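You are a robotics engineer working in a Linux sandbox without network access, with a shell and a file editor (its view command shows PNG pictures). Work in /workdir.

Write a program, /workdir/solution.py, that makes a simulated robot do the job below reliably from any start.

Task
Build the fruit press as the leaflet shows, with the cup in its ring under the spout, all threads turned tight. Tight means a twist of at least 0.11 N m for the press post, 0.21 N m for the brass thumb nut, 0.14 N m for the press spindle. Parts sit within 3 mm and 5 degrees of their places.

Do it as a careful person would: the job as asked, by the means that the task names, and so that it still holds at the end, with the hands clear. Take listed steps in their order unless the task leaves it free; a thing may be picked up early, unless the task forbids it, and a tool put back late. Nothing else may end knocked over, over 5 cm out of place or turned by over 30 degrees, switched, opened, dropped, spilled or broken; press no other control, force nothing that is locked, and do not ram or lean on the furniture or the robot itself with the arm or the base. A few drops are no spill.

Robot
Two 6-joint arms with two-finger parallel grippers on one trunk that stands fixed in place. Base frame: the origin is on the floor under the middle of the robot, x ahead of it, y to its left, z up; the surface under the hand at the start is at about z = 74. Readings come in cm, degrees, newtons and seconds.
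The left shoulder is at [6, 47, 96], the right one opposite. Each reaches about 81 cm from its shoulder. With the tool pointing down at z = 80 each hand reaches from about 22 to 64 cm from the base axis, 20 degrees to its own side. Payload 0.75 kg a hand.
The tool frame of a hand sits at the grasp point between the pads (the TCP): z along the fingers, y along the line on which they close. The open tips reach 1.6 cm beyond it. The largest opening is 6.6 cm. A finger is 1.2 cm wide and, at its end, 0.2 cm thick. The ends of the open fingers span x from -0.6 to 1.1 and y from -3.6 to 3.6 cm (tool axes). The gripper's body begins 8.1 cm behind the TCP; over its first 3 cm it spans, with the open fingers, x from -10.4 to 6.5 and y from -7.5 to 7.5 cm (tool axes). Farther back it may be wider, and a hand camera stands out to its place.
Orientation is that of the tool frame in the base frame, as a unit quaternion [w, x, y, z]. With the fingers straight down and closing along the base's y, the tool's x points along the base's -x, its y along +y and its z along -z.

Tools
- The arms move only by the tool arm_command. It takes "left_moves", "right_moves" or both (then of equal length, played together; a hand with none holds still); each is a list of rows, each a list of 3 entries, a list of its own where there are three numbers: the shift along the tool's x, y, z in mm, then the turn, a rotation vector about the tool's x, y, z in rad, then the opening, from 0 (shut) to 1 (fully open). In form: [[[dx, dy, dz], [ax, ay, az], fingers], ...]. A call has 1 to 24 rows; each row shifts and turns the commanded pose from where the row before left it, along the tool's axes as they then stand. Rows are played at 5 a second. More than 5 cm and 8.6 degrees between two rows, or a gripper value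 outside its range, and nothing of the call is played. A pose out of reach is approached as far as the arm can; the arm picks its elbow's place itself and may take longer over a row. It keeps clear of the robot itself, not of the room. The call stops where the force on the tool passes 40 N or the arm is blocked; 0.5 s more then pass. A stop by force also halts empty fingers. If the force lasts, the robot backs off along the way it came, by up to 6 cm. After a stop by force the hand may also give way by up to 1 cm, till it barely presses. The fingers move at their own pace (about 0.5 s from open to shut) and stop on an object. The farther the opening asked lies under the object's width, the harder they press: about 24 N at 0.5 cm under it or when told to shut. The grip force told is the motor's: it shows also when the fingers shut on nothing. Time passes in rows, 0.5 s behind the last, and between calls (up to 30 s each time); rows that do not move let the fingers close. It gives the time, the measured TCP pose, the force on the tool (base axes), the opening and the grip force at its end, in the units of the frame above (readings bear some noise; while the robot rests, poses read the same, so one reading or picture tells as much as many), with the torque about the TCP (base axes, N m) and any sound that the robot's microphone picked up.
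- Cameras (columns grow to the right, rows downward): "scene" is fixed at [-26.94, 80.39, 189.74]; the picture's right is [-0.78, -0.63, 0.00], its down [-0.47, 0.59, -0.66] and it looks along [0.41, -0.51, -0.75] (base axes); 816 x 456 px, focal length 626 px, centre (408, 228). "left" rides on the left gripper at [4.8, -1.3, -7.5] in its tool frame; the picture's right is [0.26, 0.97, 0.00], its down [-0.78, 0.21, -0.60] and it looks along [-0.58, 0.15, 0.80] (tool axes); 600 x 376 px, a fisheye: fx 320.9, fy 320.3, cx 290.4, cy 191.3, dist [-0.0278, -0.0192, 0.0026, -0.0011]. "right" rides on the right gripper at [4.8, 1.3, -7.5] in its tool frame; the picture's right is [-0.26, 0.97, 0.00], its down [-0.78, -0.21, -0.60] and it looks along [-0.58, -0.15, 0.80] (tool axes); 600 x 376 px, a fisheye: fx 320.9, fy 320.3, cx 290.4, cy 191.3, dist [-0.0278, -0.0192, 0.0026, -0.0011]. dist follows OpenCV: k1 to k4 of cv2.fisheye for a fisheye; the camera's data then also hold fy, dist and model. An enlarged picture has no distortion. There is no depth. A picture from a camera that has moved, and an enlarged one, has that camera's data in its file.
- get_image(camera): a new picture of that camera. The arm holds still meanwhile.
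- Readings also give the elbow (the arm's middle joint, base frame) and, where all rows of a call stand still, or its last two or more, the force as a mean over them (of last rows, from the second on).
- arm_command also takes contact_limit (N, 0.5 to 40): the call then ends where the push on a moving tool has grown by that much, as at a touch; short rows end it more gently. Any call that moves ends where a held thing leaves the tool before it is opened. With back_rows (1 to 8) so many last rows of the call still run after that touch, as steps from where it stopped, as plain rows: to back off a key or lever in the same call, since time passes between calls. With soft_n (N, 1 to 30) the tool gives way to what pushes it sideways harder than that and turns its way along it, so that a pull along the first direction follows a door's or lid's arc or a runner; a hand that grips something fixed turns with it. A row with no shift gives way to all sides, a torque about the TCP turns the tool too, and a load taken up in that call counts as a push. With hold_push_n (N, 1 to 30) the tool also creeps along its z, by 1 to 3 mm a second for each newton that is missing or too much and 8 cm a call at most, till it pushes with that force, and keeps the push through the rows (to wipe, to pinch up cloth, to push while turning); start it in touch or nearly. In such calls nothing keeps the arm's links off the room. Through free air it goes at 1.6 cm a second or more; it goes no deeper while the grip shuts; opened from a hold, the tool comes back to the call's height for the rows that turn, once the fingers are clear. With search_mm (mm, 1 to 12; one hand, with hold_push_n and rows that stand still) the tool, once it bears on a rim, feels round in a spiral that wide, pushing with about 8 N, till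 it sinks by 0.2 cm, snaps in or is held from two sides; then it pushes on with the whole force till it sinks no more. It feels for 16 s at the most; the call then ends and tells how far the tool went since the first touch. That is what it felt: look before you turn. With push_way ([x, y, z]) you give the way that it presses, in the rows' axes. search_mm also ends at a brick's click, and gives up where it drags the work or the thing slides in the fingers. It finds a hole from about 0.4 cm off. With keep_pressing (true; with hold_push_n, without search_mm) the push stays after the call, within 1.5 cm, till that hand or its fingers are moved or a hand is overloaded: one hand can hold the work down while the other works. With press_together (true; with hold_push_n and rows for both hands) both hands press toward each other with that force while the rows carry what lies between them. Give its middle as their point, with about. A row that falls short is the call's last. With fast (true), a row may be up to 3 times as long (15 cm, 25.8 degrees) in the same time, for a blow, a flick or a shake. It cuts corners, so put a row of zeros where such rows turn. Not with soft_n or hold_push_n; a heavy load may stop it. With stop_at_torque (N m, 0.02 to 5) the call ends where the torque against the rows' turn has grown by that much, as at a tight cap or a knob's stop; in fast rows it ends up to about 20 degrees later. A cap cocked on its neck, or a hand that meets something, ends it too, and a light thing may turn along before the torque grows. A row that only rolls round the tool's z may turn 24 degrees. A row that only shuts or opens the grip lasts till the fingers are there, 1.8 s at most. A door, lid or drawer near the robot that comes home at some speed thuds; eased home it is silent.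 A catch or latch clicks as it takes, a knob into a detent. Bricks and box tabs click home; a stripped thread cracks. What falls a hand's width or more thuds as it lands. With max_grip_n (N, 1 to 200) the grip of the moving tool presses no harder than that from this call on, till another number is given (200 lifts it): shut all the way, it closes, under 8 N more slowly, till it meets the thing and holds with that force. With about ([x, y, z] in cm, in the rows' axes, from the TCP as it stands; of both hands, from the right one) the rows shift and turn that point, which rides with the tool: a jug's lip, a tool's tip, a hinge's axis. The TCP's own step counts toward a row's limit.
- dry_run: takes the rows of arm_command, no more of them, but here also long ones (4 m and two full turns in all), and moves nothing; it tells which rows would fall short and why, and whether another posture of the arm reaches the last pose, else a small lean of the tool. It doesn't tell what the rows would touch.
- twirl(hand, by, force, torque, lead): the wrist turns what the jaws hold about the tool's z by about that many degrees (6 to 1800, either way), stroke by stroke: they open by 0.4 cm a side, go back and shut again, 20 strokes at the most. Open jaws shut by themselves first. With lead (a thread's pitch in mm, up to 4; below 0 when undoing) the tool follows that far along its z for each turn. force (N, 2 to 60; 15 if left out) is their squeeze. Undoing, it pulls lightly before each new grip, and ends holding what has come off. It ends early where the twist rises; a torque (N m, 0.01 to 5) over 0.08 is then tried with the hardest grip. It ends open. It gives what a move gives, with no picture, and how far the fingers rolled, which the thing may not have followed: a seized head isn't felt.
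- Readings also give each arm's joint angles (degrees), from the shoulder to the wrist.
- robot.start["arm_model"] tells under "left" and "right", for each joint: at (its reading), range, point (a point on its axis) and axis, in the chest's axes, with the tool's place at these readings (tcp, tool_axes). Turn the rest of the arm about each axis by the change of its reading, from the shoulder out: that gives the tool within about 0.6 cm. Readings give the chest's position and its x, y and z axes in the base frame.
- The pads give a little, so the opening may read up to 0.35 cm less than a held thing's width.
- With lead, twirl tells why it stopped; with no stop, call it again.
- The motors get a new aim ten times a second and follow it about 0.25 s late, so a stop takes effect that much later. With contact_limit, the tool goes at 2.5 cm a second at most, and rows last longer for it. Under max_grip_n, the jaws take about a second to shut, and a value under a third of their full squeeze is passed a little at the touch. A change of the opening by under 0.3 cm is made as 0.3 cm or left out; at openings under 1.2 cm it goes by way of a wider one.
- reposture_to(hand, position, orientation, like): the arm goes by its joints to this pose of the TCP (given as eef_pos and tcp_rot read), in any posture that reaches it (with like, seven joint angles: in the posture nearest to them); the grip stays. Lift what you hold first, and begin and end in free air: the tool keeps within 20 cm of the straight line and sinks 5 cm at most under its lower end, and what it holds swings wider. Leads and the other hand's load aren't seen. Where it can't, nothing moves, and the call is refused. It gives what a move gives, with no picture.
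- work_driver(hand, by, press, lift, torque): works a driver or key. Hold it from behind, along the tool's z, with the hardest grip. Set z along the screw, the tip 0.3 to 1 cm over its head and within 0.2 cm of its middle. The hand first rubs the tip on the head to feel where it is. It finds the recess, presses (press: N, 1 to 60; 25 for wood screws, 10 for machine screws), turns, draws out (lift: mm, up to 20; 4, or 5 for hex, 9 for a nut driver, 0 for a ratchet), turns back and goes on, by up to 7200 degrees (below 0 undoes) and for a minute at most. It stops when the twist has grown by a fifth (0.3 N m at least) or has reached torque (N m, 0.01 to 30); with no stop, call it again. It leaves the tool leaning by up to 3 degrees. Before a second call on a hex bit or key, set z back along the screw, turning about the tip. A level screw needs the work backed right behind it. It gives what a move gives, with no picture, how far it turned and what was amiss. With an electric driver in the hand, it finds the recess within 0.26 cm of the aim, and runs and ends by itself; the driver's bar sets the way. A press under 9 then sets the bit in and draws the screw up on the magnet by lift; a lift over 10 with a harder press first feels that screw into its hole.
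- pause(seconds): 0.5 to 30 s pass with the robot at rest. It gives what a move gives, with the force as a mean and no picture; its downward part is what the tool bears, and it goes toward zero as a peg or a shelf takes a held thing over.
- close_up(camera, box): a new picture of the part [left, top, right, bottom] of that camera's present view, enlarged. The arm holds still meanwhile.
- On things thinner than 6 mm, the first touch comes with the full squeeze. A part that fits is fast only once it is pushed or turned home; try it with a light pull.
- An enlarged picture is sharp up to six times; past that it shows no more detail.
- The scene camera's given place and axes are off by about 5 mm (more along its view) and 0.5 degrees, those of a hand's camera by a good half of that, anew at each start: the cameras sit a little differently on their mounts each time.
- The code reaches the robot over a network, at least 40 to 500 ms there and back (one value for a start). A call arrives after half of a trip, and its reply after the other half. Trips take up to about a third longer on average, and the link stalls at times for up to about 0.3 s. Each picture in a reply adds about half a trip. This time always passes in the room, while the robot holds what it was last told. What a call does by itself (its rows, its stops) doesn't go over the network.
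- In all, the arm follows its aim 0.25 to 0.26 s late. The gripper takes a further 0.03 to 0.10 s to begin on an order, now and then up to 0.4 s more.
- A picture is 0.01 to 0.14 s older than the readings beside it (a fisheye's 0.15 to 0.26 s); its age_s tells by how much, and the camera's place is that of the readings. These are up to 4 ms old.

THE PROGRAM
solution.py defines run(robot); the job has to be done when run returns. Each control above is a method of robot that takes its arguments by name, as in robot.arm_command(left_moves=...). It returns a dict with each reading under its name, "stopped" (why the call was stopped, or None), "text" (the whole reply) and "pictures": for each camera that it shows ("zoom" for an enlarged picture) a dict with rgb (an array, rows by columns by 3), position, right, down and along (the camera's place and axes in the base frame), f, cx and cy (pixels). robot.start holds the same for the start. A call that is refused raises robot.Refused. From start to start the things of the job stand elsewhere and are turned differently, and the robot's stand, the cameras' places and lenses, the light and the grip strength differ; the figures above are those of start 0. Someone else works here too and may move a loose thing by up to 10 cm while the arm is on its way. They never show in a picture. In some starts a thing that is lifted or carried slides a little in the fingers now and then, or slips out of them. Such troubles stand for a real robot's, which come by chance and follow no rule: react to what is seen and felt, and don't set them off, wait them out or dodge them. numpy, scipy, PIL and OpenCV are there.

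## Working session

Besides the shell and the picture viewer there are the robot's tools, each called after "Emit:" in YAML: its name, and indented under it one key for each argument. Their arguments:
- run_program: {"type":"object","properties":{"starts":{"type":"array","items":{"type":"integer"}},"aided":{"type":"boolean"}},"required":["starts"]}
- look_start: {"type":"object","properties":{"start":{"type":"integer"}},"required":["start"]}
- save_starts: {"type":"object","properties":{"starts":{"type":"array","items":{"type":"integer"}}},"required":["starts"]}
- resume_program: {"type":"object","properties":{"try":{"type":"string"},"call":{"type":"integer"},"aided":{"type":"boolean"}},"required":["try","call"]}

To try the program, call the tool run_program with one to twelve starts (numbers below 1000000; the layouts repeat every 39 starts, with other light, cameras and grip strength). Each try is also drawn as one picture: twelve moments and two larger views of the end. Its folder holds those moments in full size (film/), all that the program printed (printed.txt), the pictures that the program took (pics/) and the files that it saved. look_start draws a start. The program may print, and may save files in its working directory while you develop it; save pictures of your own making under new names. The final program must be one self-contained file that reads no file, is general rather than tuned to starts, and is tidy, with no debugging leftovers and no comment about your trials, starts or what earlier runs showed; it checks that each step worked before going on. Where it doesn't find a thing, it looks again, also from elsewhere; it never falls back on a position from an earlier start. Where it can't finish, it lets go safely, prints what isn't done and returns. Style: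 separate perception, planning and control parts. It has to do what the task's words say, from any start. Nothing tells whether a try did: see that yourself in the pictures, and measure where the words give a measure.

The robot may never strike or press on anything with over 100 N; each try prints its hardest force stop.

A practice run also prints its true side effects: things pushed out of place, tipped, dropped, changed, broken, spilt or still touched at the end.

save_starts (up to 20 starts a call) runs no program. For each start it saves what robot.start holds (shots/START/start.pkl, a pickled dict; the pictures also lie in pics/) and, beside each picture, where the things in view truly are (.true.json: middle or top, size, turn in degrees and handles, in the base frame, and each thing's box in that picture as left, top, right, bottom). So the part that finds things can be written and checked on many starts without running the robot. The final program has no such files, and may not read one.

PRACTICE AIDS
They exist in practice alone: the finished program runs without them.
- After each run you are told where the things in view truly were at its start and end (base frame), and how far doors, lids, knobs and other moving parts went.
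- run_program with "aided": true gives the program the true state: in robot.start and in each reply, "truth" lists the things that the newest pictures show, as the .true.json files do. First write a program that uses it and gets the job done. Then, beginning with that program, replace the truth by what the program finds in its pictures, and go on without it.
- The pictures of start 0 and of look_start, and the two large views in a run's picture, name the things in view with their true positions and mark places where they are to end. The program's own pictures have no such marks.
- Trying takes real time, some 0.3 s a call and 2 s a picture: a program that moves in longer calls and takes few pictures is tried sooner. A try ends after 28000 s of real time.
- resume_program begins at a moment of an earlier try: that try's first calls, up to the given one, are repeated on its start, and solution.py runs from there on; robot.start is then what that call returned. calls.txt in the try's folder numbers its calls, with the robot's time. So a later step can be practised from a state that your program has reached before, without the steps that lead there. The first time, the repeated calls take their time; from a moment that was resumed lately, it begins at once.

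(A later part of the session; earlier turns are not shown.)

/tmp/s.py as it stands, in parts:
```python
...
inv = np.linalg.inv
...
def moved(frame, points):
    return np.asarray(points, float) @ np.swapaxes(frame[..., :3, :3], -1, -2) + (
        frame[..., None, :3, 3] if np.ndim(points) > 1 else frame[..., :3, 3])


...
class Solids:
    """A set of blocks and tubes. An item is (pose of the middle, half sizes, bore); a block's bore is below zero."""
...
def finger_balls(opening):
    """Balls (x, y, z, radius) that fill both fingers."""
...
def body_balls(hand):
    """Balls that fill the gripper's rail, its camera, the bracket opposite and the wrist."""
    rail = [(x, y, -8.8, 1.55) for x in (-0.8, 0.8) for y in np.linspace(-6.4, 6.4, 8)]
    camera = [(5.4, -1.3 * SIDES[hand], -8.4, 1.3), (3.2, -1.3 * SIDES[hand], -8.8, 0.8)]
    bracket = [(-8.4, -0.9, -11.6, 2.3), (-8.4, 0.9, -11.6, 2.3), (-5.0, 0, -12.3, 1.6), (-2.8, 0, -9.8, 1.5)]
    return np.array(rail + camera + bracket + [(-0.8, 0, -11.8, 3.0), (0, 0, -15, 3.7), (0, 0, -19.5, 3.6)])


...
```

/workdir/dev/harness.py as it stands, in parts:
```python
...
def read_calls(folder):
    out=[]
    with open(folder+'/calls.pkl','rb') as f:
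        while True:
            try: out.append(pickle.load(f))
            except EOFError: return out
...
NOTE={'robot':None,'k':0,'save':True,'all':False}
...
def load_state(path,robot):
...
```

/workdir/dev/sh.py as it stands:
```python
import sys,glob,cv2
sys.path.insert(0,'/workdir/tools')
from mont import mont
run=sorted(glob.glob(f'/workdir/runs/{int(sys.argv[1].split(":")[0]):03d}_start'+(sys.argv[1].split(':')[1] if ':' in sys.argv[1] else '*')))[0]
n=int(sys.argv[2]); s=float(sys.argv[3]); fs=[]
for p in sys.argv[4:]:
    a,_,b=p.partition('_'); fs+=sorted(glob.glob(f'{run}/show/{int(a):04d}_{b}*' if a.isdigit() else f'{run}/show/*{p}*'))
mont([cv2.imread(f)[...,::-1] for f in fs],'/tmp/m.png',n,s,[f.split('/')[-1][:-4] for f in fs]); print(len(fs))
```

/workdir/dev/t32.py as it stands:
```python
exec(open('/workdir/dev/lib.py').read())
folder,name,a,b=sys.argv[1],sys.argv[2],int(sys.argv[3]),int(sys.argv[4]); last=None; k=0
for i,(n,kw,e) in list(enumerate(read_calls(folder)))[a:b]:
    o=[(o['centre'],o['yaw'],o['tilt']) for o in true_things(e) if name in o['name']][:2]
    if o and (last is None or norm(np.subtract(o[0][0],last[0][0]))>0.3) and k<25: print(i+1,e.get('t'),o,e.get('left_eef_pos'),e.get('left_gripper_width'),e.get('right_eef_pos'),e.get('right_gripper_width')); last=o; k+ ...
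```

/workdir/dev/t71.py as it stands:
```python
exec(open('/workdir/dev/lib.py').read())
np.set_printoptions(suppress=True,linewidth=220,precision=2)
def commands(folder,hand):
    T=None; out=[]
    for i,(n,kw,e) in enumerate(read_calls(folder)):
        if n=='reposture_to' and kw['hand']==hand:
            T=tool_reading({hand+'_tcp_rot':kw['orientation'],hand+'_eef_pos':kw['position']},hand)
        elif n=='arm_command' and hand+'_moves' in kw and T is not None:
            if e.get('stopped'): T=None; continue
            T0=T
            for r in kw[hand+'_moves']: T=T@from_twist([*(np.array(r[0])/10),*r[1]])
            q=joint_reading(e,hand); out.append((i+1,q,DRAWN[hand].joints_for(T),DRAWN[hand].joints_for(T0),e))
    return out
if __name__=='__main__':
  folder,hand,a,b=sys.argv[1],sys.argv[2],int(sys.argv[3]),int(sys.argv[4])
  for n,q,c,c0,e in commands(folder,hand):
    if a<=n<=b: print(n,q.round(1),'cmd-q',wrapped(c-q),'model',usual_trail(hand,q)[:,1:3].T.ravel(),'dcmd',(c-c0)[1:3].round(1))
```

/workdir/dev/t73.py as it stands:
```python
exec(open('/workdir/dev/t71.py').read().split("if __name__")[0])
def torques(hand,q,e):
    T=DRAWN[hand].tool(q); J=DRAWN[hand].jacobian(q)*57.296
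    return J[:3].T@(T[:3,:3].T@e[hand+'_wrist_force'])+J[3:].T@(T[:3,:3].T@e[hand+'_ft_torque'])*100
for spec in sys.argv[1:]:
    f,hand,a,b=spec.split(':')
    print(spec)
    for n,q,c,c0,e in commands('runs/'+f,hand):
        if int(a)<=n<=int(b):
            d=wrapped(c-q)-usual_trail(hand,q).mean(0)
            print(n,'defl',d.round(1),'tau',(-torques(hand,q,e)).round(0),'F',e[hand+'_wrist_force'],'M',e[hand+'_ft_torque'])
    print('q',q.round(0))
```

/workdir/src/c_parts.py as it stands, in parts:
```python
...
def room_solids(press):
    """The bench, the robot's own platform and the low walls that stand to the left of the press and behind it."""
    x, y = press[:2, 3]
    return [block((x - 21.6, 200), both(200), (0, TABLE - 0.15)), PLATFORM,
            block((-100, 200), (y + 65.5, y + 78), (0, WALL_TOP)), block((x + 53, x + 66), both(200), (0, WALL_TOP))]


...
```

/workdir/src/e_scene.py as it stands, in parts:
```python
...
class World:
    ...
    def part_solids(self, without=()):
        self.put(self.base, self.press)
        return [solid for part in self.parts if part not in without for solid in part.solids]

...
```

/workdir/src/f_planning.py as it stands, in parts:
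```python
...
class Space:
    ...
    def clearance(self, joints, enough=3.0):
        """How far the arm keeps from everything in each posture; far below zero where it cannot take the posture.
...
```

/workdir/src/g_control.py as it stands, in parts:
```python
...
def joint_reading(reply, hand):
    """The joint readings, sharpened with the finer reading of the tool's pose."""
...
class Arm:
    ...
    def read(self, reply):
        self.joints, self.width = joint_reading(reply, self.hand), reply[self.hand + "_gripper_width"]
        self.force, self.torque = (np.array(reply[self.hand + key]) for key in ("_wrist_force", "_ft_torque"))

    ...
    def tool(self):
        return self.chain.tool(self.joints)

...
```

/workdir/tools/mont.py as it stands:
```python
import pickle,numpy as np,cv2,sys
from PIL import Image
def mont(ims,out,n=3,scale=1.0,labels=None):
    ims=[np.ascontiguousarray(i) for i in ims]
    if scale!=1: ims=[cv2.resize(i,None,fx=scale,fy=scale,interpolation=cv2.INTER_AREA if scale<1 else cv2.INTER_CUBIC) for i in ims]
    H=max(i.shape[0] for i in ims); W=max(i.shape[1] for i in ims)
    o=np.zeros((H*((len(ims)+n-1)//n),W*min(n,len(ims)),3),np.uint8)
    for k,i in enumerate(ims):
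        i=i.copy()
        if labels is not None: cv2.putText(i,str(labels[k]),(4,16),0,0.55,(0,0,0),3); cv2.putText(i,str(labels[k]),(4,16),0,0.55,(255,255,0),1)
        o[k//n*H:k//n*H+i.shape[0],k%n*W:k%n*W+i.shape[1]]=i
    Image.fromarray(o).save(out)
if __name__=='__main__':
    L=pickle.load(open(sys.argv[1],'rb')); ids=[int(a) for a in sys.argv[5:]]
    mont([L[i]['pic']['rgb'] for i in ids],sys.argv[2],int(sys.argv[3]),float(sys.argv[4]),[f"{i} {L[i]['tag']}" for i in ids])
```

```bash
cd /workdir; export OMP_NUM_THREADS=1; python dev/t32.py runs/040_start15 "brass thumb nut" 583 592; python dev/t32.py runs/040_start10 "brass thumb nut" 623 632; for f in runs/03[678]_* runs/040_*; do awk -v f=${f#runs/} '/ seat .* nut/{on=1;nm=$3} / seat .*(post|yoke|spindle|cup|stave)/{on=0} on&&/approach/{a=$0} on&&/pushed/{p=$0} on&&/placed nut|trouble/&&p{sub(/.*miss=/,"",a); sub(/.*lag=/,"",p); print f,nm,a,"|",p,($0~/trouble/?"TROUBLE":""); p=""; on=0}' $f/notes.txt; done | sed 's/force=//g; s/  */ /g; s/_start/:/' | cut -c1-150
```

```text
584 None [([46.0, 20.8, 96.9], -25.0, 0)] None None None None
586 1254.9 [([46.1, 20.8, 96.1], -25.0, 0)] [44.99, 19.38, 97.93] 2.88 [42.96, 1.3, 109.8] 3.66
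587 1256.6 [([45.8, 20.7, 95.5], -4.0, 12)] [45.14, 19.33, 97.17] 2.91 [42.95, 1.32, 109.8] 3.66
589 1258.5 [([59.5, 23.7, 75.1], -78.0, 21)] [45.15, 19.34, 97.19] 3.6 [42.96, 1.33, 109.79] 3.66
590 1260.2 [([59.5, 23.2, 74.7], -65.0, 0)] [44.01, 19.44, 98.8] 3.6 [42.96, 1.33, 109.79] 3.66
624 None [([46.1, 25.8, 96.7], -26.0, 1)] None None None None
626 1384.8 [([46.3, 25.7, 96.1], -26.0, 0)] [46.01, 25.88, 97.35] 2.9 [44.32, 5.9, 109.81] 3.68
628 1388.3 [([46.4, 25.7, 95.5], -25.0, 8)] [46.12, 25.89, 96.7] 2.9 [44.32, 5.92, 109.8] 3.68
630 1390.3 [([65.1, 31.5, 76.9], -51.0, 153)] [46.21, 25.89, 96.88] 3.59 [44.33, 5.92, 109.79] 3.68
631 1392.0 [([68.0, 51.4, 75.5], 171.0, 90)] [45.44, 25.97, 98.86] 3.59 [44.33, 5.93, 109.78] 3.68
632 1393.8 [([64.9, 51.9, 75.5], -9.0, 90)] [44.14, 26.0, 101.64] 3.59 [44.33, 5.93, 109.77] 3.68
036:0 left [ 0.04 -0.02 0.13] [-0.3 -0.5 0.1] | [410] pushed goal=-0.50 at=[ 0.06 0.02 -0. -0.31 -0.56 0.3 ] [-6.5 2.4 10.8] 
036:0 right [-0.04 0.08 0.12] [5.1 6.4 0.5] | [590] pushed goal=-0.50 at=[ 0.01 0.09 -0.01 0.18 -0.37 0.05] [-1.8 -1.5 11.3] 
036:16 right [-0.01 0.02 -0.17] [0.2 0. 0.9] | [414] pushed goal=-0.50 at=[ 0.06 0.11 -0.06 0.24 -0.36 0.43] [-2.2 -2.4 7.8] 
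036:19 left [-0.03 -0.05 1.17] [-1.7 -1.9 -1.8] | [456] pushed goal=-0.50 at=[ 0.04 0.07 0.01 0.26 -0.09 -0.2 ] [-7.3 -8.5 8.1] 
036:19 right [0.05 0.03 0.29] [0.9 0.2 0.9] | [643] pushed goal=-0.50 at=[ 0.07 -0.04 -0.06 0.04 -0.26 0.05] [6.4 4. 1.9] 
036:23 left [-0.05 0.07 0.02] [1.1 1.1 1. ] | [411] pushed goal=-0.50 at=[ 0.02 0.16 0.05 0.81 -0.36 -0.21] [-0.8 -1.6 3.4] 
036:23 right [ 0.04 -0.07 -0.21] [1. 1.6 0.6] | [600] pushed goal=-0.50 at=[ 0.06 0.06 0. 0.22 -0.46 0.2 ] [-1.4 0.7 10.4] 
036:25 left [ 0.02 -0.03 0.1 ] [ 0.4 -0.6 1.2] | [417] pushed goal=-0.50 at=[ 0.07 0.04 -0.04 0.01 -0.36 -0.01] [-5.4 1.3 8.4] 
036:25 right [-0.01 0.05 0.66] [2.9 4. 0.3] | [577] pushed goal=-0.50 at=[ 0.12 0.08 -0.07 0.19 -0.45 -0.25] [-2.1 -2.3 8.9] 
036:29 left [-0. -0.02 0.15] [ 0.4 -0.4 1.3] | [443] pushed goal=-0.50 at=[ 0.01 -0.02 0.04 0.3 -0.49 -0.02] [-6.4 3.2 11. ] 
036:29 right [-0.07 -0.02 -0.09] [6.2 6.1 0.3] | [619] pushed goal=-0.50 at=[ 0.01 -0.06 -0.01 0.3 -0.23 0.02] [2.2 2.7 0.2] 
036:8 left [-0.06 -0.01 -0.49] [5.4 8.7 3.5] | [475] pushed goal=-0.50 at=[-0.03 0.02 0.05 0.6 -0.46 0.32] [-1. -0.2 6.1] 
036:8 right [0.08 0.01 0.27] [6. 6.1 0.7] | [670] pushed goal=-0.50 at=[ 0.13 -0.06 -0.03 0.15 -0.2 -0.4 ] [5.4 4.8 2.5] 
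037:0 left [ 0.06 -0.01 0.16] [ 0.3 -0.5 0.7] | 0.16 at=[ 0.1 -0.02 -0.01 -0.02 -0.61 0.05] [-6.1 4.1 10.2] 
037:0 right [-0.01 0.05 -0.42] [4.4 5.1 0.1] | 0.00 at=[ 0.04 0.02 -0.03 0.06 -0.39 -0.06] [1.9 2.8 5.2] 
037:16 left [ 0.02 0.04 -0.12] [0.9 0.5 0.4] | 0.00 at=[ 0.04 0.02 -0.03 0.22 0.06 0.02] [ 1.5 -1. 1.9] 
037:16 right [-0.05 0.05 0.3 ] [ 5. 5.2 -0.1] | 0.30 at=[ 0.16 -0.03 -0.08 0.18 -0.68 -0.03] [-3.9 -3.4 12. ] 
037:22 left [-0.06 -0.01 -0.56] [1.5 2. 1.5] | 0.00 at=[ 0.03 0.06 -0.04 0.35 -0.62 0.03] [-8.3 -8.8 8.6] 
037:22 right [ 0.02 -0.01 0.31] [7.3 3.9 0.7] | 0.31 at=[ 0.19 0.05 -0.06 0.27 -0.61 0.06] [-2.6 -1.2 14. ] 
037:34 left [-0.02 -0.04 0.18] [ 0. -0.3 0.8] | 0.18 at=[ 0.09 -0.04 -0.04 -0.24 -0.41 -0.3 ] [ 0. 0.8 14.1] 
037:34 right [-0.01 0.06 0.22] [5.1 5.9 0. ] | 0.22 at=[ 0.1 0.02 -0.01 0.6 -0.27 -0.34] [3.4 5.1 2.3] 
037:35 left [0.03 0.05 0.06] [-0.1 -0.2 2.1] | 0.06 at=[ 0.14 -0. 0.04 0.26 -0.46 -0.19] [-5.2 3. 11.7] 
037:35 right [ 0.02 -0.07 1.22] [3.4 6.2 1.2] | 0.80 at=[-0. -0.11 -0.02 -0.31 -0.27 0.45] [ 0.2 0.7 12. ] 
037:36 left [-0.04 0.07 -0.01] [-0.4 -1.1 0.1] | 0.00 at=[ 0.09 0.18 0.03 0.57 -0.32 -0.02] [-4.6 -6.3 6.4] 
037:36 right [-0.03 0. 0.15] [3.9 5.5 0.2] | 0.15 at=[ 0.05 -0.01 -0.03 0.21 -0.43 0.15] [ 0.3 -2. 12.6] 
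037:5 left [0.05 0.05 0.07] [-0.3 1. 0. ] | 0.07 at=[ 0.06 0.17 0.03 0.54 -0.58 -0. ] [-2.8 -4.3 9.6] 
037:5 right [ 0.05 -0.02 0.11] [ 4.4 4.5 -0.3] | 0.11 at=[ 0.1 0.03 -0.05 0.03 -0.5 0.22] [-4.7 -4.3 10.5] 
038:44 left [-0.02 0.07 0.22] [-1.2 -0.7 0.1] | 0.22 at=[ 0.05 0.11 0.01 0.84 -0.72 -0.09] [-3.1 -3.6 5.2] 
038:44 right [0.05 0.05 0.17] [ 5.9 5.4 -0.2] | 0.17 at=[ 0.05 0.01 0.03 -0.01 -0.34 -0.23] [2.8 2.8 0.6] 
038:53 left [ 0.01 -0.01 0.09] [ 7.1 -4.6 1. ] | 0.09 at=[ 0.12 -0.04 -0.02 -0.34 -0.3 0.07] [-2.3 1.2 12.5] 
038:53 right [ 0.01 -0.03 0.16] [5.5 4.8 0.4] | 0.16 at=[ 0.07 -0.07 -0.04 0.54 -0.58 0.08] [-0.4 -1.1 10.3] 
038:55 left [ 0. -0.03 -0.03] [-0.4 0.1 0.9] | 0.00 at=[ 0.1 -0.02 0.02 -0.25 -0.42 -0.13] [-0.2 1.3 13.5] 
038:55 right [ 0.01 -0. -0.01] [-0.6 0.2 0.9] | 0.00 at=[ 0.1 0.03 -0.1 0.33 -0.31 -0.09] [-3.7 -2. 10.4] 
038:58 left [0.05 0.02 0.18] [-0.5 0.8 1.4] | 0.18 at=[ 0.14 0.08 0.01 0.35 -0.43 -0.07] [-0.9 -1.1 9.1] 
038:58 right [ 0.04 0.01 -0.37] [1.4 0.6 0.7] | 0.00 at=[ 0.09 -0.01 0.07 0.18 -0.41 0.05] [3.3 3.1 3.5] 
038:61 left [-0.02 0.05 0.11] [1. 0. 0.6] | 0.11 at=[ 0.09 0.1 -0. 0.31 -0.53 0.03] [-2.8 -3.4 7.6] 
038:61 right [0.01 0.06 0.2 ] [ 6.9 3.2 -0.3] | 0.20 at=[ 0.13 0.1 -0.01 0.38 -0.4 -0.19] [-0.6 0. 11.6] 
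038:63 left [ 0.05 0.05 -0.02] [ 0.4 -0.4 1.1] | 0.00 at=[ 0.1 0.01 -0.17 0. -0.45 0.16] [-2.1 2.2 10.6] 
038:63 right [-0.06 0.01 0.76] [3.8 4.7 0.1] | 0.76 at=[ 0.11 0.08 0. 0.69 -0.59 0.16] [-6.1 -5.6 12.7] 
038:67 left [-0. 0.08 0.19] [0.9 0.7 0.5] | 0.19 at=[ 0. 0.13 -0.07 0.76 -0.57 0.12] [-3.9 -4.1 7.7] 
038:67 right [0.03 0.06 0.2 ] [5.7 4.9 0.2] | 0.20 at=[ 0.07 -0.02 -0.01 0.27 -0.45 0.08] [3.2 3.7 3.7] 
038:69 left [ 0.01 -0.02 0.04] [ 0.4 -0.6 0. ] | 0.04 at=[ 0.01 -0.02 -0.01 -0.65 -0.1 0.32] [0.5 1.3 8.3] 
038:69 right [0.07 0.01 0.32] [ 3.4 3.9 -1. ] | 0.32 at=[ 0.17 0.02 -0.02 0.65 -0.55 -0.14] [ -9.7 -10.2 8.1] 
038:73 left [0.07 0. 0.32] [ 0.2 -0.1 0.3] | 0.32 at=[ 0.35 0. -0.04 -0.16 -0.81 -0.09] [-2. 1.6 9.9] 
038:73 right [-0.06 0.04 0.24] [4.3 6.3 0.6] | 0.24 at=[ 0.13 0.02 -0.05 0.38 -0.45 -0. ] [-2.2 -3.8 7.3] 
038:77 left [0.03 0.04 0.17] [0.4 0. 1.1] | 0.17 at=[ 0.09 0.01 -0.09 0.06 -0.55 -0.25] [-5.1 2.4 7.6] 
038:77 right [-0.05 -0.01 -0.12] [1.4 0.9 0.3] | 0.00 at=[ 0.03 0.08 -0. 0.38 -0.25 -0.11] [-4.6 -4.6 7.4] 
040:10 left [ 0.07 -0.03 0.22] [ 0. -0.3 0.7] | 0.22 at=[ 0.34 -0.07 0.12 -0.12 -0.81 -0.21] [-2. 0.5 9.2] TROUBLE
040:13 left [ 0.05 -0.09 0.08] [1.2 1.5 1.3] | 0.08 at=[ 0.02 -0.07 -0.03 0.16 -0.27 0.18] [-3.3 -5.5 5.1] 
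040:13 right [-0. 0.01 -0.03] [4.6 5.4 0.1] | 0.00 at=[ 0.04 0.05 -0.02 0.39 -0.47 0.23] [-4.4 -3.5 8.1] 
040:15 left [ 0.03 -0.03 0.19] [-0.1 0.3 0.6] | 0.19 at=[ 0.25 -0.06 -0. -0.27 -1.12 -0.34] [ 0.2 -0.5 5.7] TROUBLE
040:18 left [ 0.04 -0.05 -0.1 ] [-2.3 -2.5 -0.3] | 0.00 at=[ 0.04 0.09 -0.01 0.63 -0.59 0.08] [-1.9 -2.2 5.7] 
040:18 right [-0.01 -0.06 0.11] [5.3 5.7 0.6] | 0.11 at=[-0.01 0.08 -0.03 0.32 -0.43 -0.23] [-2. -1.1 12. ] 
040:27 left [0.08 0. 0.03] [0.5 1.7 1.3] | 0.03 at=[ 0.07 0.09 -0.02 0.53 -0.46 0.07] [-1. -2. 9.8] 
040:27 right [-0.01 -0.08 -0.02] [0.6 1.5 1.2] | 0.00 at=[ 0.07 0.03 0.02 0.3 -0.32 -0.06] [ 0.7 0.6 13.4] 
040:30 left [-0.07 0.03 -0.12] [-2.4 0.9 -0.8] | 0.00 at=[0.01 0.01 0.03 0.45 0.45 0.68] [ 3.8 -1.2 -2.7] 
040:30 right [ 0.04 -0.03 -0.18] [ 5.3 6. -0.2] | 0.00 at=[ 0.13 -0.11 -0.02 0.14 -0.25 -0.16] [4.6 3.7 2.2] 
040:31 left [-0.04 -0.05 0.1 ] [ 5.1 -3.2 1.4] | 0.10 at=[ 0.08 -0.01 -0.19 -0.16 -0.36 -0.09] [-2.5 0.7 11.2] 
040:31 right [-0.01 -0.02 0.13] [0.6 0.3 0.9] | 0.13 at=[-0. -0.06 -0.06 0.29 -0.36 0. ] [-4.4 -4.6 4.5] 
040:32 left [ 0.06 -0.01 0.05] [-0.1 -0.4 0.9] | 0.05 at=[ 0.05 0.08 -0.05 0.38 -0.33 -0.02] [-2.3 -1. 10.7] 
040:32 right [-0.01 -0.01 -0.22] [0.1 0.1 0.5] | 0.00 at=[-0.06 -0.01 -0.03 0.14 -0.24 -0.29] [2.9 3.5 4. ] 
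040:37 left [-0.01 -0.09 0.14] [-0.2 -0.5 0.3] | 0.14 at=[ 0.02 -0.04 -0.08 0.07 -0.45 -0.27] [-6. 2.5 10.8] 
040:37 right [-0.07 0.01 -0.07] [5.5 7.3 0.6] | 0.00 at=[-0. 0.05 0.02 0.09 0.15 -0.18] [6.1 7.2 2.8] 
040:38 left [ 0.01 -0.05 0.24] [ 0.6 -0.5 0.5] | 0.24 at=[ 0.08 0.03 -0.03 -0.42 -0.63 0.32] [-2.3 1.8 6.1] 
040:38 right [0.06 0.06 0.27] [0.5 0.5 0.4] | 0.27 at=[ 0.15 0.1 -0.14 0.52 -0.73 0.25] [-4.1 -4.3 9.4] 
040:9 left [ 0.02 0.01 -0.44] [-3.2 -3.8 6.3] | 0.00 at=[-0.05 -0.06 0.12 0.75 -0.3 -0.17] [ 9.7 14.1 -0.3] 
040:9 right [-0.01 0. -0.04] [0.7 0.3 0.9] | 0.00 at=[ 0.01 -0.01 -0.03 0.17 -0.51 -0.1 ] [5.6 5.5 1.8] 
```

```bash
cd /workdir; f(){ awk -v a=$2 -v b=$3 '{n=substr($1,2)+0} n>=a&&n<=b' runs/040_start$1/notes.txt | grep -v "anchor\|side view" | sed 's/  */ /g' | cut -c1-170; }; echo == 27; f 27 858 875; echo == 37; f 37 553 560; echo == 30; f 30 652 668; echo == 38; f 38 885 902; for s in 27 37 30; do grep -n "STOP\|stopped" runs/040_start$s/calls.txt | head -3 | cut -c1-250; done
```

```text
== 27
[862] measure spindle left support=0.62 seen=122 err=[-0.03 0. -0.09 0.23 0.7 -2.07]
[862] measure spindle right support=0.62 seen=122 err=[-0.03 0. -0.09 0.23 0.7 -2.07]
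[863] approach 0 off=0.13 miss=[-0.13 -0.01 0.23] force=[-2.7 -1.3 -1.6]
[864] approach 1 off=0.08 miss=[0.01 0.08 0.44] force=[ 0.6 0.7 -1. ]
[865] pushed goal=0.17 lag=0.44 at=[-0.05 0.09 0.13 0.8 -0.16 0.54] force=[ 1.6 1. -1.4]
[867] led in at=[ 1.69 0.33 0.52 6.76 -17.65 -21.75] force=[ 6.6 4.7 -2.1] torque=[ 0.16 -0.47 2. ]
[873] measure spindle left support=0.46 seen=152 err=[-0.06 0.05 -0.05 -0.11 -0.13 2.88]
[873] measure spindle right support=0.46 seen=152 err=[-0.06 0.05 -0.05 -0.11 -0.13 2.88]
[873] placed spindle off=[-0.06 0.05 -0.05 -0.11 -0.13 2.88] at=[-0.04 0.07 19.21] yaw=-20.21
[873] crank Crank(merit=np.float64(-37.0), hand='right', bearing=53.38021477382898, tilt=25, swing=0, first=323.380214773829, span=215) 
== 37
[554] measure post 2 left support=0.83 seen=158 err=[-0. -0. 0. 0.05 0.03 0. ]
[554] measure post 2 right support=0.83 seen=158 err=[-0. -0. 0. 0.05 0.03 0. ]
[554] placed post 2 off=[-0. -0. 0. 0.05 0.03 0. ] at=[ -0. -10.8 6.98] yaw=0.00
[554] DONE rightpost 
[554] pick yoke right cost=4.17 gap=0.55 width=3.00 at=[0.08 0. 0.96] tilt=50.30
[557] locate yoke support=0.85 colour=1.00 seen=149 err=[ 0.09 0.02 -0. 0.16 -0.22 -0.03]
[559] approach 0 off=1.04 miss=[ 0.58 -0.7 0.51] force=[-0.7 -0.1 6.3]
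[559] trouble the yoke has to be found again: the fingers missed it 
== 30
[654] measure nut 1 left support=0.67 seen=72 err=[ 0.17 0.13 0.04 0.95 -0.27 0.02]
[654] measure nut 1 right support=0.67 seen=72 err=[ 0.17 0.13 0.04 0.95 -0.27 0.02]
[655] approach 0 off=0.09 miss=[-0.09 0. 0.03] force=[ 0.1 0.4 -0.1]
[656] pushed goal=-0.50 lag=0.03 at=[-0.1 -0.02 0.21 -0.63 0.11 0.11] force=[-2.2 2.1 9.7]
[657] seat left nut cost=0.45 seat=0
[662] measure nut 1 left support=0.65 seen=68 err=[-0.01 0.08 0. 0.71 0.09 0.01]
[662] measure nut 1 right support=0.65 seen=68 err=[-0.01 0.08 0. 0.71 0.09 0.01]
[663] approach 0 off=0.13 miss=[-0.13 -0.02 0.09] force=[-0.4 0.2 0.5]
[664] approach 1 off=0.08 miss=[-0.07 0.03 -0.12] force=[-2.4 0.9 -0.8]
[665] pushed goal=-0.50 lag=0.00 at=[0.01 0.01 0.03 0.45 0.45 0.68] force=[ 3.8 -1.2 -2.7]
== 38
[887] measure spindle right support=0.45 seen=222 err=[-0.05 0.4 -0.14 -1.86 0.31 0.79]
[887] measure spindle right support=0.45 seen=222 err=[-0.05 0.4 -0.14 -1.86 0.31 0.79]
[887] measure spindle right support=0.49 seen=223 err=[ 0.02 0.18 -0.02 1.01 0.11 0.01]
[887] measure spindle right support=0.49 seen=223 err=[ 0.02 0.18 -0.02 1.01 0.11 0.01]
[887] pick spindle right cost=4.86 gap=0.55 width=1.40 at=[0.03 0.11 5.3 ] tilt=45.87
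[889] locate spindle support=0.45 colour=1.00 seen=112 err=[ 0.02 -0.01 0.14 0.86 -0.57 -0.01]
[891] approach 0 off=0.14 miss=[-0.11 -0.08 0.03] force=[-2.1 -0.4 2.1]
[892] closed spindle width=1.26 wanted=1.40 error=[-0.05 0.09 -0.09 -0.13 -0.06 0.24] grip=30.80
[893] lifted rise=[ 0.12 -0.04 2.81] force=[ 1.9 1.7 -5.2]
[893] seat spindle cost=inf seat=0
[893] hand over spindle cost=0.31 at=[ 0.24 -0.06 7.79]
[896] measure spindle right support=0.58 seen=90 err=[ 0.01 -0.1 -0.12 -2.05 0.39 0.05]
[901] measure spindle left support=0.72 seen=92 err=[ 0.15 0.28 -0.13 1.51 0.32 0.66]
[901] trouble the way is out of the left arm's reach 
[901] seat spindle cost=inf seat=0
[901] hand over spindle cost=0.43 at=[ 0.24 -0.06 7.79]
```

```bash
cd /workdir; for s in 9 18 27 31 32 37 30 38 13; do echo "== $s $(grep -o 'crank Crank.*' runs/040_start$s/notes.txt | sed 's/np.float64//g; s/np.int64//g' | cut -c30-130| tail -1)"; awk '/ crank /{f=1} f&&/ lean /{l=$0; n++} f&&/placed spindle/{sub(/.*at=/,"",$0); if(l){sub(/.*lean/,"",l); sub(/read=.*rad/,"rad",l); print "  ",n,l,"->",$0}; l="";n=0}' runs/040_start$s/notes.txt | sed 's/  */ /g' | cut -c1-170; done
```

```text
== 9 nd='right', bearing=46.91005531724077, tilt=45, swing=0.12, first=331.9100553172408, span=235) 
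 4 force=9.00 F=2.16 need=16.80 went=1.22 slide=[-1.74 1.72 -0.15] radius=5.17 -> [ 0.02 0.12 16.91] yaw=145.27
 4 force=9.00 F=18.81 need=17.99 went=0.04 slide=[ 0.03 0.02 -0.01] radius=3.42 -> [ 0.02 0.11 16.92] yaw=135.57
== 18 nd='left', bearing=-45.53862445385992, tilt=20, swing=0, first=239.4613755461401, span=215) 
 7 force=15.00 F=11.39 need=12.09 went=0.85 slide=[ 0.38 0.76 -0.12] radius=3.42 -> [-0.02 0.01 16.91] yaw=150.29
== 27 nd='right', bearing=53.38021477382898, tilt=25, swing=0, first=323.380214773829, span=215) 
 8 force=17.00 F=9.88 need=14.39 went=0.74 slide=[-0.28 0.7 -0.06] radius=3.09 -> [ 0. 0.07 16.93] yaw=2.89
== 31 000000006), hand='left', bearing=-36.766201551756666, tilt=40, swing=0.12, first=248.23379844824333, 
 5 force=11.00 F=4.54 need=12.14 went=1.13 slide=[ 0.34 1.09 -0.69] radius=3.38 -> [ 0.07 0.03 16.92] yaw=150.85
 4 force=9.00 F=9.53 need=8.79 went=0.00 slide=[-0.04 0.03 -0.06] radius=3.51 -> [ 0.06 -0.01 16.91] yaw=150.70
== 32 nd='right', bearing=50.659638757151335, tilt=15, swing=0, first=320.65963875715136, span=215) 
 6 force=13.00 F=22.27 need=16.93 went=0.05 slide=[0.04 0.04 0.01] radius=3.56 -> [ 0.03 0.05 16.9 ] yaw=119.67
== 37 nd='left', bearing=-43.031277471624065, tilt=15, swing=0, first=226.96872252837593, span=215) 
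 6 force=13.00 F=10.63 need=11.65 went=0.78 slide=[ 0.25 0.74 -0.05] radius=3.31 -> [ 0.02 -0.06 16.91] yaw=150.58
== 30 nd='left', bearing=-34.83644660748215, tilt=15, swing=0, first=250.16355339251785, span=215) 
 9 force=19.00 F=19.81 need=17.89 went=0.43 slide=[ 0.4 -0.16 -0.03] radius=3.24 -> [-0.04 -0.02 16.91] yaw=61.38
== 38 nd='left', bearing=-32.33372346098914, tilt=30, swing=0, first=252.66627653901085, span=215) 
 5 force=11.00 F=14.26 need=12.72 went=0.02 slide=[ 0.02 0.02 -0.01] radius=3.80 -> [ 0.05 0.01 16.88] yaw=-0.26
== 13 nd='left', bearing=-46.438902258548694, tilt=25, swing=0, first=223.5610977414513, span=215) 
 4 force=9.00 F=6.58 need=8.25 went=1.06 slide=[ 0.67 0.83 -0.04] radius=3.08 -> [ 0.02 0.03 16.9 ] yaw=124.14
 5 force=11.00 F=11.23 need=11.10 went=0.40 slide=[0.34 0.22 0.22] radius=3.11 -> [ 0.01 0.03 16.89] yaw=119.03
```

```bash
cd /workdir; for s in 18 27 37; do echo "== $s"; awk '/ crank /{f=1} f&&/ lean | push |placed spindle/' runs/040_start$s/notes.txt | tail -14 | sed 's/  */ /g; s/slide=.*read/read/; s/off=.*at=/at=/' | cut -c1-130; done; python dev/t73.py 040_start27:right:865:872 2>&1 | cut -c1-260; python dev/t73.py 040_start37:right:557:560 2>&1 | cut -c1-260; python dev/t73.py 040_start30:left:664:666 2>&1 | cut -c1-260
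```

```text
== 18
[998] push angle=20 lag=-0.50 up=-0.01 F=5.94 radius=3.36
[999] push angle=30 lag=-0.20 up=0.06 F=6.03 radius=3.33
[1000] push angle=38 lag=1.06 up=0.13 F=7.10 radius=3.43
[1001] push angle=47 lag=2.94 up=0.20 F=6.45 radius=3.69
[1002] push angle=50 lag=9.16 up=0.26 F=5.42 radius=3.80
[1003] push angle=55 lag=14.48 up=0.30 F=5.92 radius=3.91
[1006] lean force=3.00 F=5.25 need=12.09 went=0.02 read=[-0.6 -5.4 2.7] radius=3.80
[1007] lean force=5.00 F=5.32 need=12.09 went=0.12 read=[-0.8 -5.4 5.6] radius=3.76
[1008] lean force=7.00 F=5.71 need=12.09 went=0.22 read=[-3.9 -4.6 5.1] radius=3.71
[1009] lean force=9.00 F=6.79 need=12.09 went=0.36 read=[-5.1 -5.3 8.2] radius=3.62
[1010] lean force=11.00 F=8.84 need=12.09 went=0.42 read=[-5.1 -7.5 11.1] radius=3.57
[1011] lean force=13.00 F=8.95 need=12.09 went=0.82 read=[-7.7 -6.6 13.3] radius=3.42
[1012] lean force=15.00 F=11.39 need=12.09 went=0.85 read=[-8.5 -8.9 10.7] radius=3.42
[1017] placed spindle at=[-0.02 0.01 16.91] yaw=150.29
== 27
[999] push angle=76 lag=3.53 up=0.09 F=-0.68 radius=3.35
[1000] push angle=84 lag=5.67 up=0.13 F=-1.64 radius=3.25
[1001] push angle=91 lag=8.77 up=0.10 F=0.79 radius=3.26
[1002] push angle=97 lag=12.67 up=0.06 F=6.78 radius=3.25
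[1003] push angle=101 lag=18.41 up=0.09 F=8.71 radius=3.15
[1006] lean force=3.00 F=4.73 need=14.39 went=0.02 read=[ 0.7 -4.7 5.2] radius=3.22
[1007] lean force=5.00 F=8.24 need=14.39 went=0.04 read=[-0.1 -8.5 1.2] radius=3.24
[1008] lean force=7.00 F=8.08 need=14.39 went=0.16 read=[ 0.9 -8.1 1.7] radius=3.21
[1009] lean force=9.00 F=7.31 need=14.39 went=0.22 read=[ 3.8 -6.6 2.8] radius=3.20
[1010] lean force=11.00 F=8.50 need=14.39 went=0.40 read=[ 3.9 -7.8 4.2] radius=3.16
[1011] lean force=13.00 F=10.58 need=14.39 went=0.48 read=[ 4.9 -9.7 4.1] radius=3.15
[1012] lean force=15.00 F=11.28 need=14.39 went=0.63 read=[ 6.2 -10.1 4.2] radius=3.12
[1013] lean force=17.00 F=9.88 need=14.39 went=0.74 read=[ 7.7 -8.3 5.3] radius=3.09
[1018] placed spindle at=[ 0. 0.07 16.93] yaw=2.89
== 37
[1025] placed spindle at=[ 0.02 -0.03 16.95] yaw=172.62
[1028] push angle=8 lag=1.11 up=0.01 F=4.63 radius=3.35
[1029] push angle=19 lag=0.88 up=0.04 F=4.19 radius=3.32
[1030] push angle=27 lag=2.23 up=0.12 F=5.56 radius=3.40
[1031] push angle=32 lag=7.10 up=0.18 F=5.76 radius=3.53
[1032] push angle=39 lag=10.39 up=0.23 F=5.14 radius=3.68
[1033] push angle=43 lag=16.77 up=0.28 F=5.84 radius=3.83
[1036] lean force=3.00 F=4.20 need=11.65 went=0.04 read=[-1.8 -3.8 0.8] radius=3.58
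[1037] lean force=5.00 F=3.05 need=11.65 went=0.15 read=[-1.2 -2.8 3.8] radius=3.56
[1038] lean force=7.00 F=5.45 need=11.65 went=0.21 read=[-3.7 -4.4 4.4] radius=3.54
[1039] lean force=9.00 F=6.04 need=11.65 went=0.42 read=[-6.3 -4. 5.9] radius=3.45
[1040] lean force=11.00 F=8.59 need=11.65 went=0.48 read=[-5.9 -6.9 13.6] radius=3.40
[1041] lean force=13.00 F=10.63 need=11.65 went=0.78 read=[-7.4 -8.5 11.9] radius=3.31
[1046] placed spindle at=[ 0.02 -0.06 16.91] yaw=150.58
040_start27:right:865:872
865 defl [ 0.1  0.4  0.4 -0.  -0.3  0.3] tau [ 36. -83. -18.   9.  40.  -3.] F [1.6, 1.0, -1.4] M [0.02, 0.05, 0.04]
866 defl [ 0.4 -1.1  1.3  1.7 -0.9 11.4] tau [ 125. -118.  440.  155.  -38.  248.] F [19.7, 8.3, -5.6] M [1.18, -2.01, 5.08]
q [ 14. -23.  90.  -0. 103.  -0.]
040_start37:right:557:560
558 defl [ 0.2  0.  -0.3  0.  -0.5 -0. ] tau [-29.  34. -67.  26. -29.  -1.] F [-2.0, -0.9, 2.5] M [-0.03, 0.03, 0.02]
q [ 14. -24.  90.   0. 103.  -0.]
040_start30:left:664:666
664 defl [-0.1  0.8 -0.2 -0.2  0.  -0. ] tau [  3. -29. -57.  23. -32.  -0.] F [-2.4, 0.9, -0.8] M [-0.03, -0.06, 0.1]
q [ 14. -24.  90.   0. 103.   0.]
```

```bash
cd /workdir; export OMP_NUM_THREADS=1; cat > dev/t83.py <<'E'
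exec(open('/workdir/dev/lib.py').read())
for a in sys.argv[1:]:
    f,i,j=a.split(':'); log=read_calls('/workdir/runs/'+f)
    for n in range(int(i),int(j)+1):
        e=log[n-1]; r=e[2]; mv=[k for k in e[1] if k.endswith('_moves')]; h=mv[0][:-6] if mv else e[1].get('hand')
        if h: print(f[-7:],n,e[0],h,len(e[1].get(h+'_moves',[])),'rows',r[h+'_eef_pos'],np.delete(r[h+'_joint angles'],2),'w',r[h+'_gripper_width'],'F',r[h+'_wrist_force'],(r.get('stopped') or '')[:230])
E
python dev/t83.py 040_start27:865:872 040_start37:558:560 040_start30:664:666; python dev/t32.py runs/040_start37 "press yoke" 555 562
```

```text
start27 865 arm_command right 6 rows [40.65, -0.39, 98.03] [  33.3   50.2   62.2   87.    89.  -110.5] w 1.28 F [1.6, 1.0, -1.4] 
start27 866 arm_command right 14 rows [40.03, -0.52, 98.14] [  35.2   36.3   89.3  101.1   70.  -138.3] w 1.54 F [19.7, 8.3, -5.6] 
start27 867 arm_command right 14 rows [39.95, -0.54, 98.23] [  35.4   35.1   91.   102.    68.4 -145. ] w 1.74 F [6.6, 4.7, -2.1] stopped in row 4 (right hand): the arm was blocked (hand on something outside); the commanded pose is now the measured one
start27 868 arm_command right 1 rows [39.92, -0.54, 98.25] [  35.4   35.2   90.7  101.5   68.6 -144.9] w 1.74 F [6.6, 5.7, -16.9] 
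start27 869 arm_command right 1 rows [40.31, -0.71, 98.66] [  35.    35.2   90.3  102.    69.  -144. ] w 2.46 F [1.4, -0.8, -10.2] 
start27 870 arm_command right 5 rows [40.42, -1.93, 99.18] [  33.6   34.3   91.5  101.7   71.3 -143.4] w 2.42 F [10.4, 12.9, -5.8] 
start27 871 arm_command right 5 rows [39.96, -2.63, 99.11] [  33.    34.2   92.7  101.6   73.5 -149. ] w 2.4 F [4.0, 3.4, -3.0] stopped in row 5 (right hand): the force on the tool passed its limit at 40 N (the readings are from after the stop); the commanded pose is now the measured one
start37 558 arm_command right 5 rows [30.9, -22.12, 76.55] [ 21.9  30.8 140.2 110.4  47.5  -2.3] w 4.13 F [-2.0, -0.9, 2.5] 
start37 559 arm_command right 4 rows [31.49, -21.45, 76.01] [ 23.3  32.3 139.1 114.1  47.3  -2.2] w 4.13 F [-0.7, -0.1, 6.3] stopped in row 4 (right hand): the force on the tool passed its limit at 40 N (the readings are from after the stop); the commanded pose is now the measured one
start37 560 reposture_to right 0 rows [31.47, -21.46, 76.01] [ 23.3  32.2 139.1 113.9  47.3  -2.2] w 4.13 F [-1.0, -0.4, 0.7] 
start30 664 arm_command left 5 rows [51.72, 26.82, 97.14] [ 6.1 40.4 61.6 50.6 99.2 62.1] w 2.81 F [-2.4, 0.9, -0.8] 
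start30 665 arm_command left 4 rows [51.8, 26.78, 96.74] [ 6.2 40.5 62.  50.4 98.5 62.3] w 2.85 F [3.8, -1.2, -2.7] stopped in row 3 (left hand): the force on the tool passed its limit at 40 N (the readings are from after the stop); the commanded pose is now the measured one
start30 666 arm_command left 1 rows [51.75, 26.78, 97.05] [ 6.1 40.5 61.8 50.8 98.9 62.1] w 2.81 F [-0.7, 0.6, -1.9] 
556 1360.3 [([31.0, -20.0, 75.0], -90.0, 0)] [27.03, 7.14, 103.71] 2.82 [30.66, -24.56, 78.73] 4.13
```

```bash
cd /workdir; export OMP_NUM_THREADS=1; ls runs/040_start37/state runs/040_start30/state runs/040_start27/state | tr '\n' ' ' | cut -c1-900; cat > dev/t84.py <<'E'
exec(open('/workdir/dev/lib.py').read())
NOTE['save']=False
for a in sys.argv[1:]:
    f,st,hand,n=a.split(':'); f='/workdir/runs/'+f; job=load_state(glob.glob(f+'/state/*_'+st+'.pkl')[0],None); W=job.world
    r=read_calls(f)[int(n)-1][2]; q=joint_reading(r,hand); ch=W.calibration.chains[hand]; T=ch.tool(q); w=r[hand+'_gripper_width']
    balls=np.vstack([finger_balls(w),body_balls(hand)]); print(a,'tool',(inv(W.press)@T)[:3].round(2).tolist())
    W.part_solids(); out=[]
    for name,sol in [(p.name,p.solids) for p in W.parts if p.solids]+list(zip(('table','platform'),[[s] for s in room_solids(W.press)])):
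        d=Solids(sol).clearance(moved(T,balls[:,:3])[:,None],0,9)-balls[:,3]; k=d.argmin()
        if d[k]<1.5: out.append((round(d[k],2),name,balls[k].round(1).tolist()))
    for o in sorted(out)[:5]: print('   ',*o)
E
python dev/t84.py 040_start37:rightpost:right:559 040_start30:yoke:left:665 040_start27:rightnut:right:866
```

```text
runs/040_start27/state: 1018_spindle.pkl 1042_cup.pkl 113_s18.pkl 135_s-18.pkl 156_s-54.pkl 179_s-90.pkl 199_s-126.pkl 236_s-162.pkl 258_s162.pkl 276_s126.pkl 297_s90.pkl 317_hoop.pkl 342_ram.pkl 449_leftpost.pkl 570_rightpost.pkl 600_yoke.pkl 707_leftnut.pkl 70_survey.pkl 846_rightnut.pkl 93_s54.pkl  runs/040_start30/state: 1093_spindle.pkl 1119_cup.pkl 117_s54.pkl 136_s18.pkl 155_s-18.pkl 176_s-54.pkl 203_s-90.pkl 224_s-126.pkl 242_s-162.pkl 263_s162.pkl 283_s126.pkl 304_s90.pkl 336_hoop.pkl 358_ram.pkl 479_leftpost.pkl 597_rightpost.pkl 638_yoke.pkl 71_survey.pkl 761_leftnut.pkl 894_rightnut.pkl  runs/040_start37/state: 1046_spindle.pkl 1069_cup.pkl 110_s18.pkl 130_s-18.pkl 151_s-54.pkl 172_s-90.pkl 192_s-126.pkl 210_s-162.pkl 230_s162.pkl 250_s126.pkl 272_s90.pkl 293_hoop.pkl 295_stuckram.pkl 325_ram.pkl 442_leftpost.pkl 554_rightpost.pkl 559_stuckyoke.pkl 609_yoke.pkl 70_survey.pkl 
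040_start37:rightpost:right:559 tool [[-0.05, 0.99, 0.1, -14.53], [0.64, -0.05, 0.77, -31.71], [0.77, 0.1, -0.63, 1.97]]
    -0.09 yoke [-0.2, -2.2, 1.5, 0.1]
    0.59 table [-8.4, -0.9, -11.6, 2.3]
    0.86 post rack [-1.5, 3.3, -3.4, 0.8]
    1.01 spindle [-8.4, 0.9, -11.6, 2.3]
040_start30:yoke:left:665 tool [[-0.31, -0.87, -0.38, 0.38], [-0.54, 0.49, -0.68, 11.53], [0.78, -0.0, -0.62, 21.95]]
    1.01 yoke [-0.2, -1.5, 1.5, 0.1]
    1.03 post 1 [-0.2, -1.5, 1.5, 0.1]
040_start27:rightnut:right:866 tool [[0.23, -0.95, -0.19, 0.13], [0.04, -0.19, 0.98, -1.14], [-0.97, -0.23, -0.01, 25.12]]
    -1.03 yoke [5.4, 1.3, -8.4, 1.3]
    -0.4 nut 2 [5.4, 1.3, -8.4, 1.3]
    0.55 post 2 [5.4, 1.3, -8.4, 1.3]
```

```bash
cd /workdir; export OMP_NUM_THREADS=1; grep "pick yoke\|spindle" runs/040_start37/notes.txt | sed 's/  */ /g' | cut -c1-170 | head -9; ls runs/040_start37/show | grep -E "^05[56]|^057" | tr '\n' ' '; python dev/sh.py 040:37 2 0.75 557 563
```

```text
[70] search spindle supports=[0.06 0.54] at=[ 30.26 -46.83 74.58] yaw=134.89 lean=85.28
[554] pick yoke right cost=4.17 gap=0.55 width=3.00 at=[0.08 0. 0.96] tilt=50.30
[568] pick yoke right cost=6.60 gap=0.55 width=3.00 at=[2.5 0. 1. ] tilt=1.94
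[871] measure spindle right support=0.53 seen=224 err=[-0.04 0.13 -0.03 0.33 0.41 1.12]
[871] measure spindle right support=0.53 seen=224 err=[-0.04 0.13 -0.03 0.33 0.41 1.12]
[871] measure spindle right support=0.53 seen=224 err=[-0. 0. 0. 0.02 0. 0.01]
[871] measure spindle right support=0.53 seen=224 err=[-0. 0. 0. 0.02 0. 0.01]
[871] pick spindle right cost=2.40 gap=0.55 width=1.40 at=[ 0.04 -0.14 5.43] tilt=6.78
[873] locate spindle support=0.32 colour=1.00 seen=68 err=[-0.01 -0.04 0.01 -0.17 0.1 0.25]
0553_anchor_left.jpg 0554_anchor_right.jpg 0554_measure_post2_left.jpg 0554_measure_post2_right.jpg 0557_locate_yoke.jpg 0568_search_yoke.jpg 0570_locate_yoke.jpg 0577_measure_yoke_right.jpg 1
```

View /tmp/m.png

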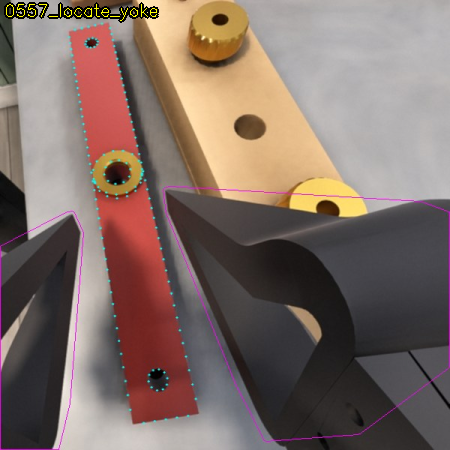

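```bash
cd /workdir; export OMP_NUM_THREADS=1; for s in 15 10 6; do grep "search nut" runs/040_start$s/notes.txt | head -3 | sed 's/  */ /g' | cut -c1-150; done; ls runs/040_start15/show | grep search | head -4;  ls runs/040_start6/show | grep search | head -4; python - <<'E'
import cv2,glob,numpy as np
ims=[cv2.resize(cv2.imread(sorted(glob.glob(f'/workdir/runs/040_start{s}/show/*search_nut*'))[k]),(400,400)) for s,k in ((15,0),(15,1),(6,0),(6,1))]
cv2.imwrite('/tmp/m.png',np.hstack(ims))
E
```

```text
[600] search nut 1 supports=[0.12 0.12 0.05 0.35] at=[30.77 22.15 74. ] yaw=-0.00 lean=0.00
[602] search nut 1 supports=[0.09 0.09 0.05 0.3 ] at=[31.09 22.49 75.19] yaw=0.00 lean=0.01
[625] search nut 1 supports=[0.09 0.09 0.08 0.74] at=[44.76 21.06 94.94] yaw=-0.27 lean=1.22
[641] search nut 1 supports=[0.09 0.08 0.11 0.32] at=[47.1 37.67 76.62] yaw=-0.00 lean=0.02
[643] search nut 1 supports=[0.08 0.07 0.1 0.32] at=[47.21 37.51 76.62] yaw=-0.00 lean=0.02
[664] search nut 1 supports=[0.08 0.07 0.1 0.77] at=[46.29 26.06 93.84] yaw=0.28 lean=0.03
[605] search nut 1 supports=[0.13 0.26 0.41] at=[ 32.25 -13.42 75.18] yaw=0.00 lean=0.01
[607] search nut 1 supports=[0.1 0.29 0.68] at=[ 39.26 -23.72 76.99] yaw=101.06 lean=0.55
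[627] search nut 1 supports=[0.14 0.3 0.74] at=[ 39.19 -23.89 76.95] yaw=101.06 lean=0.46
0600_search_nut1.jpg
0602_search_nut1.jpg
0625_search_nut1.jpg
0629_search_nut1.jpg
0605_search_nut1.jpg
0607_search_nut1.jpg
0627_search_nut1.jpg
0631_search_nut1.jpg
```

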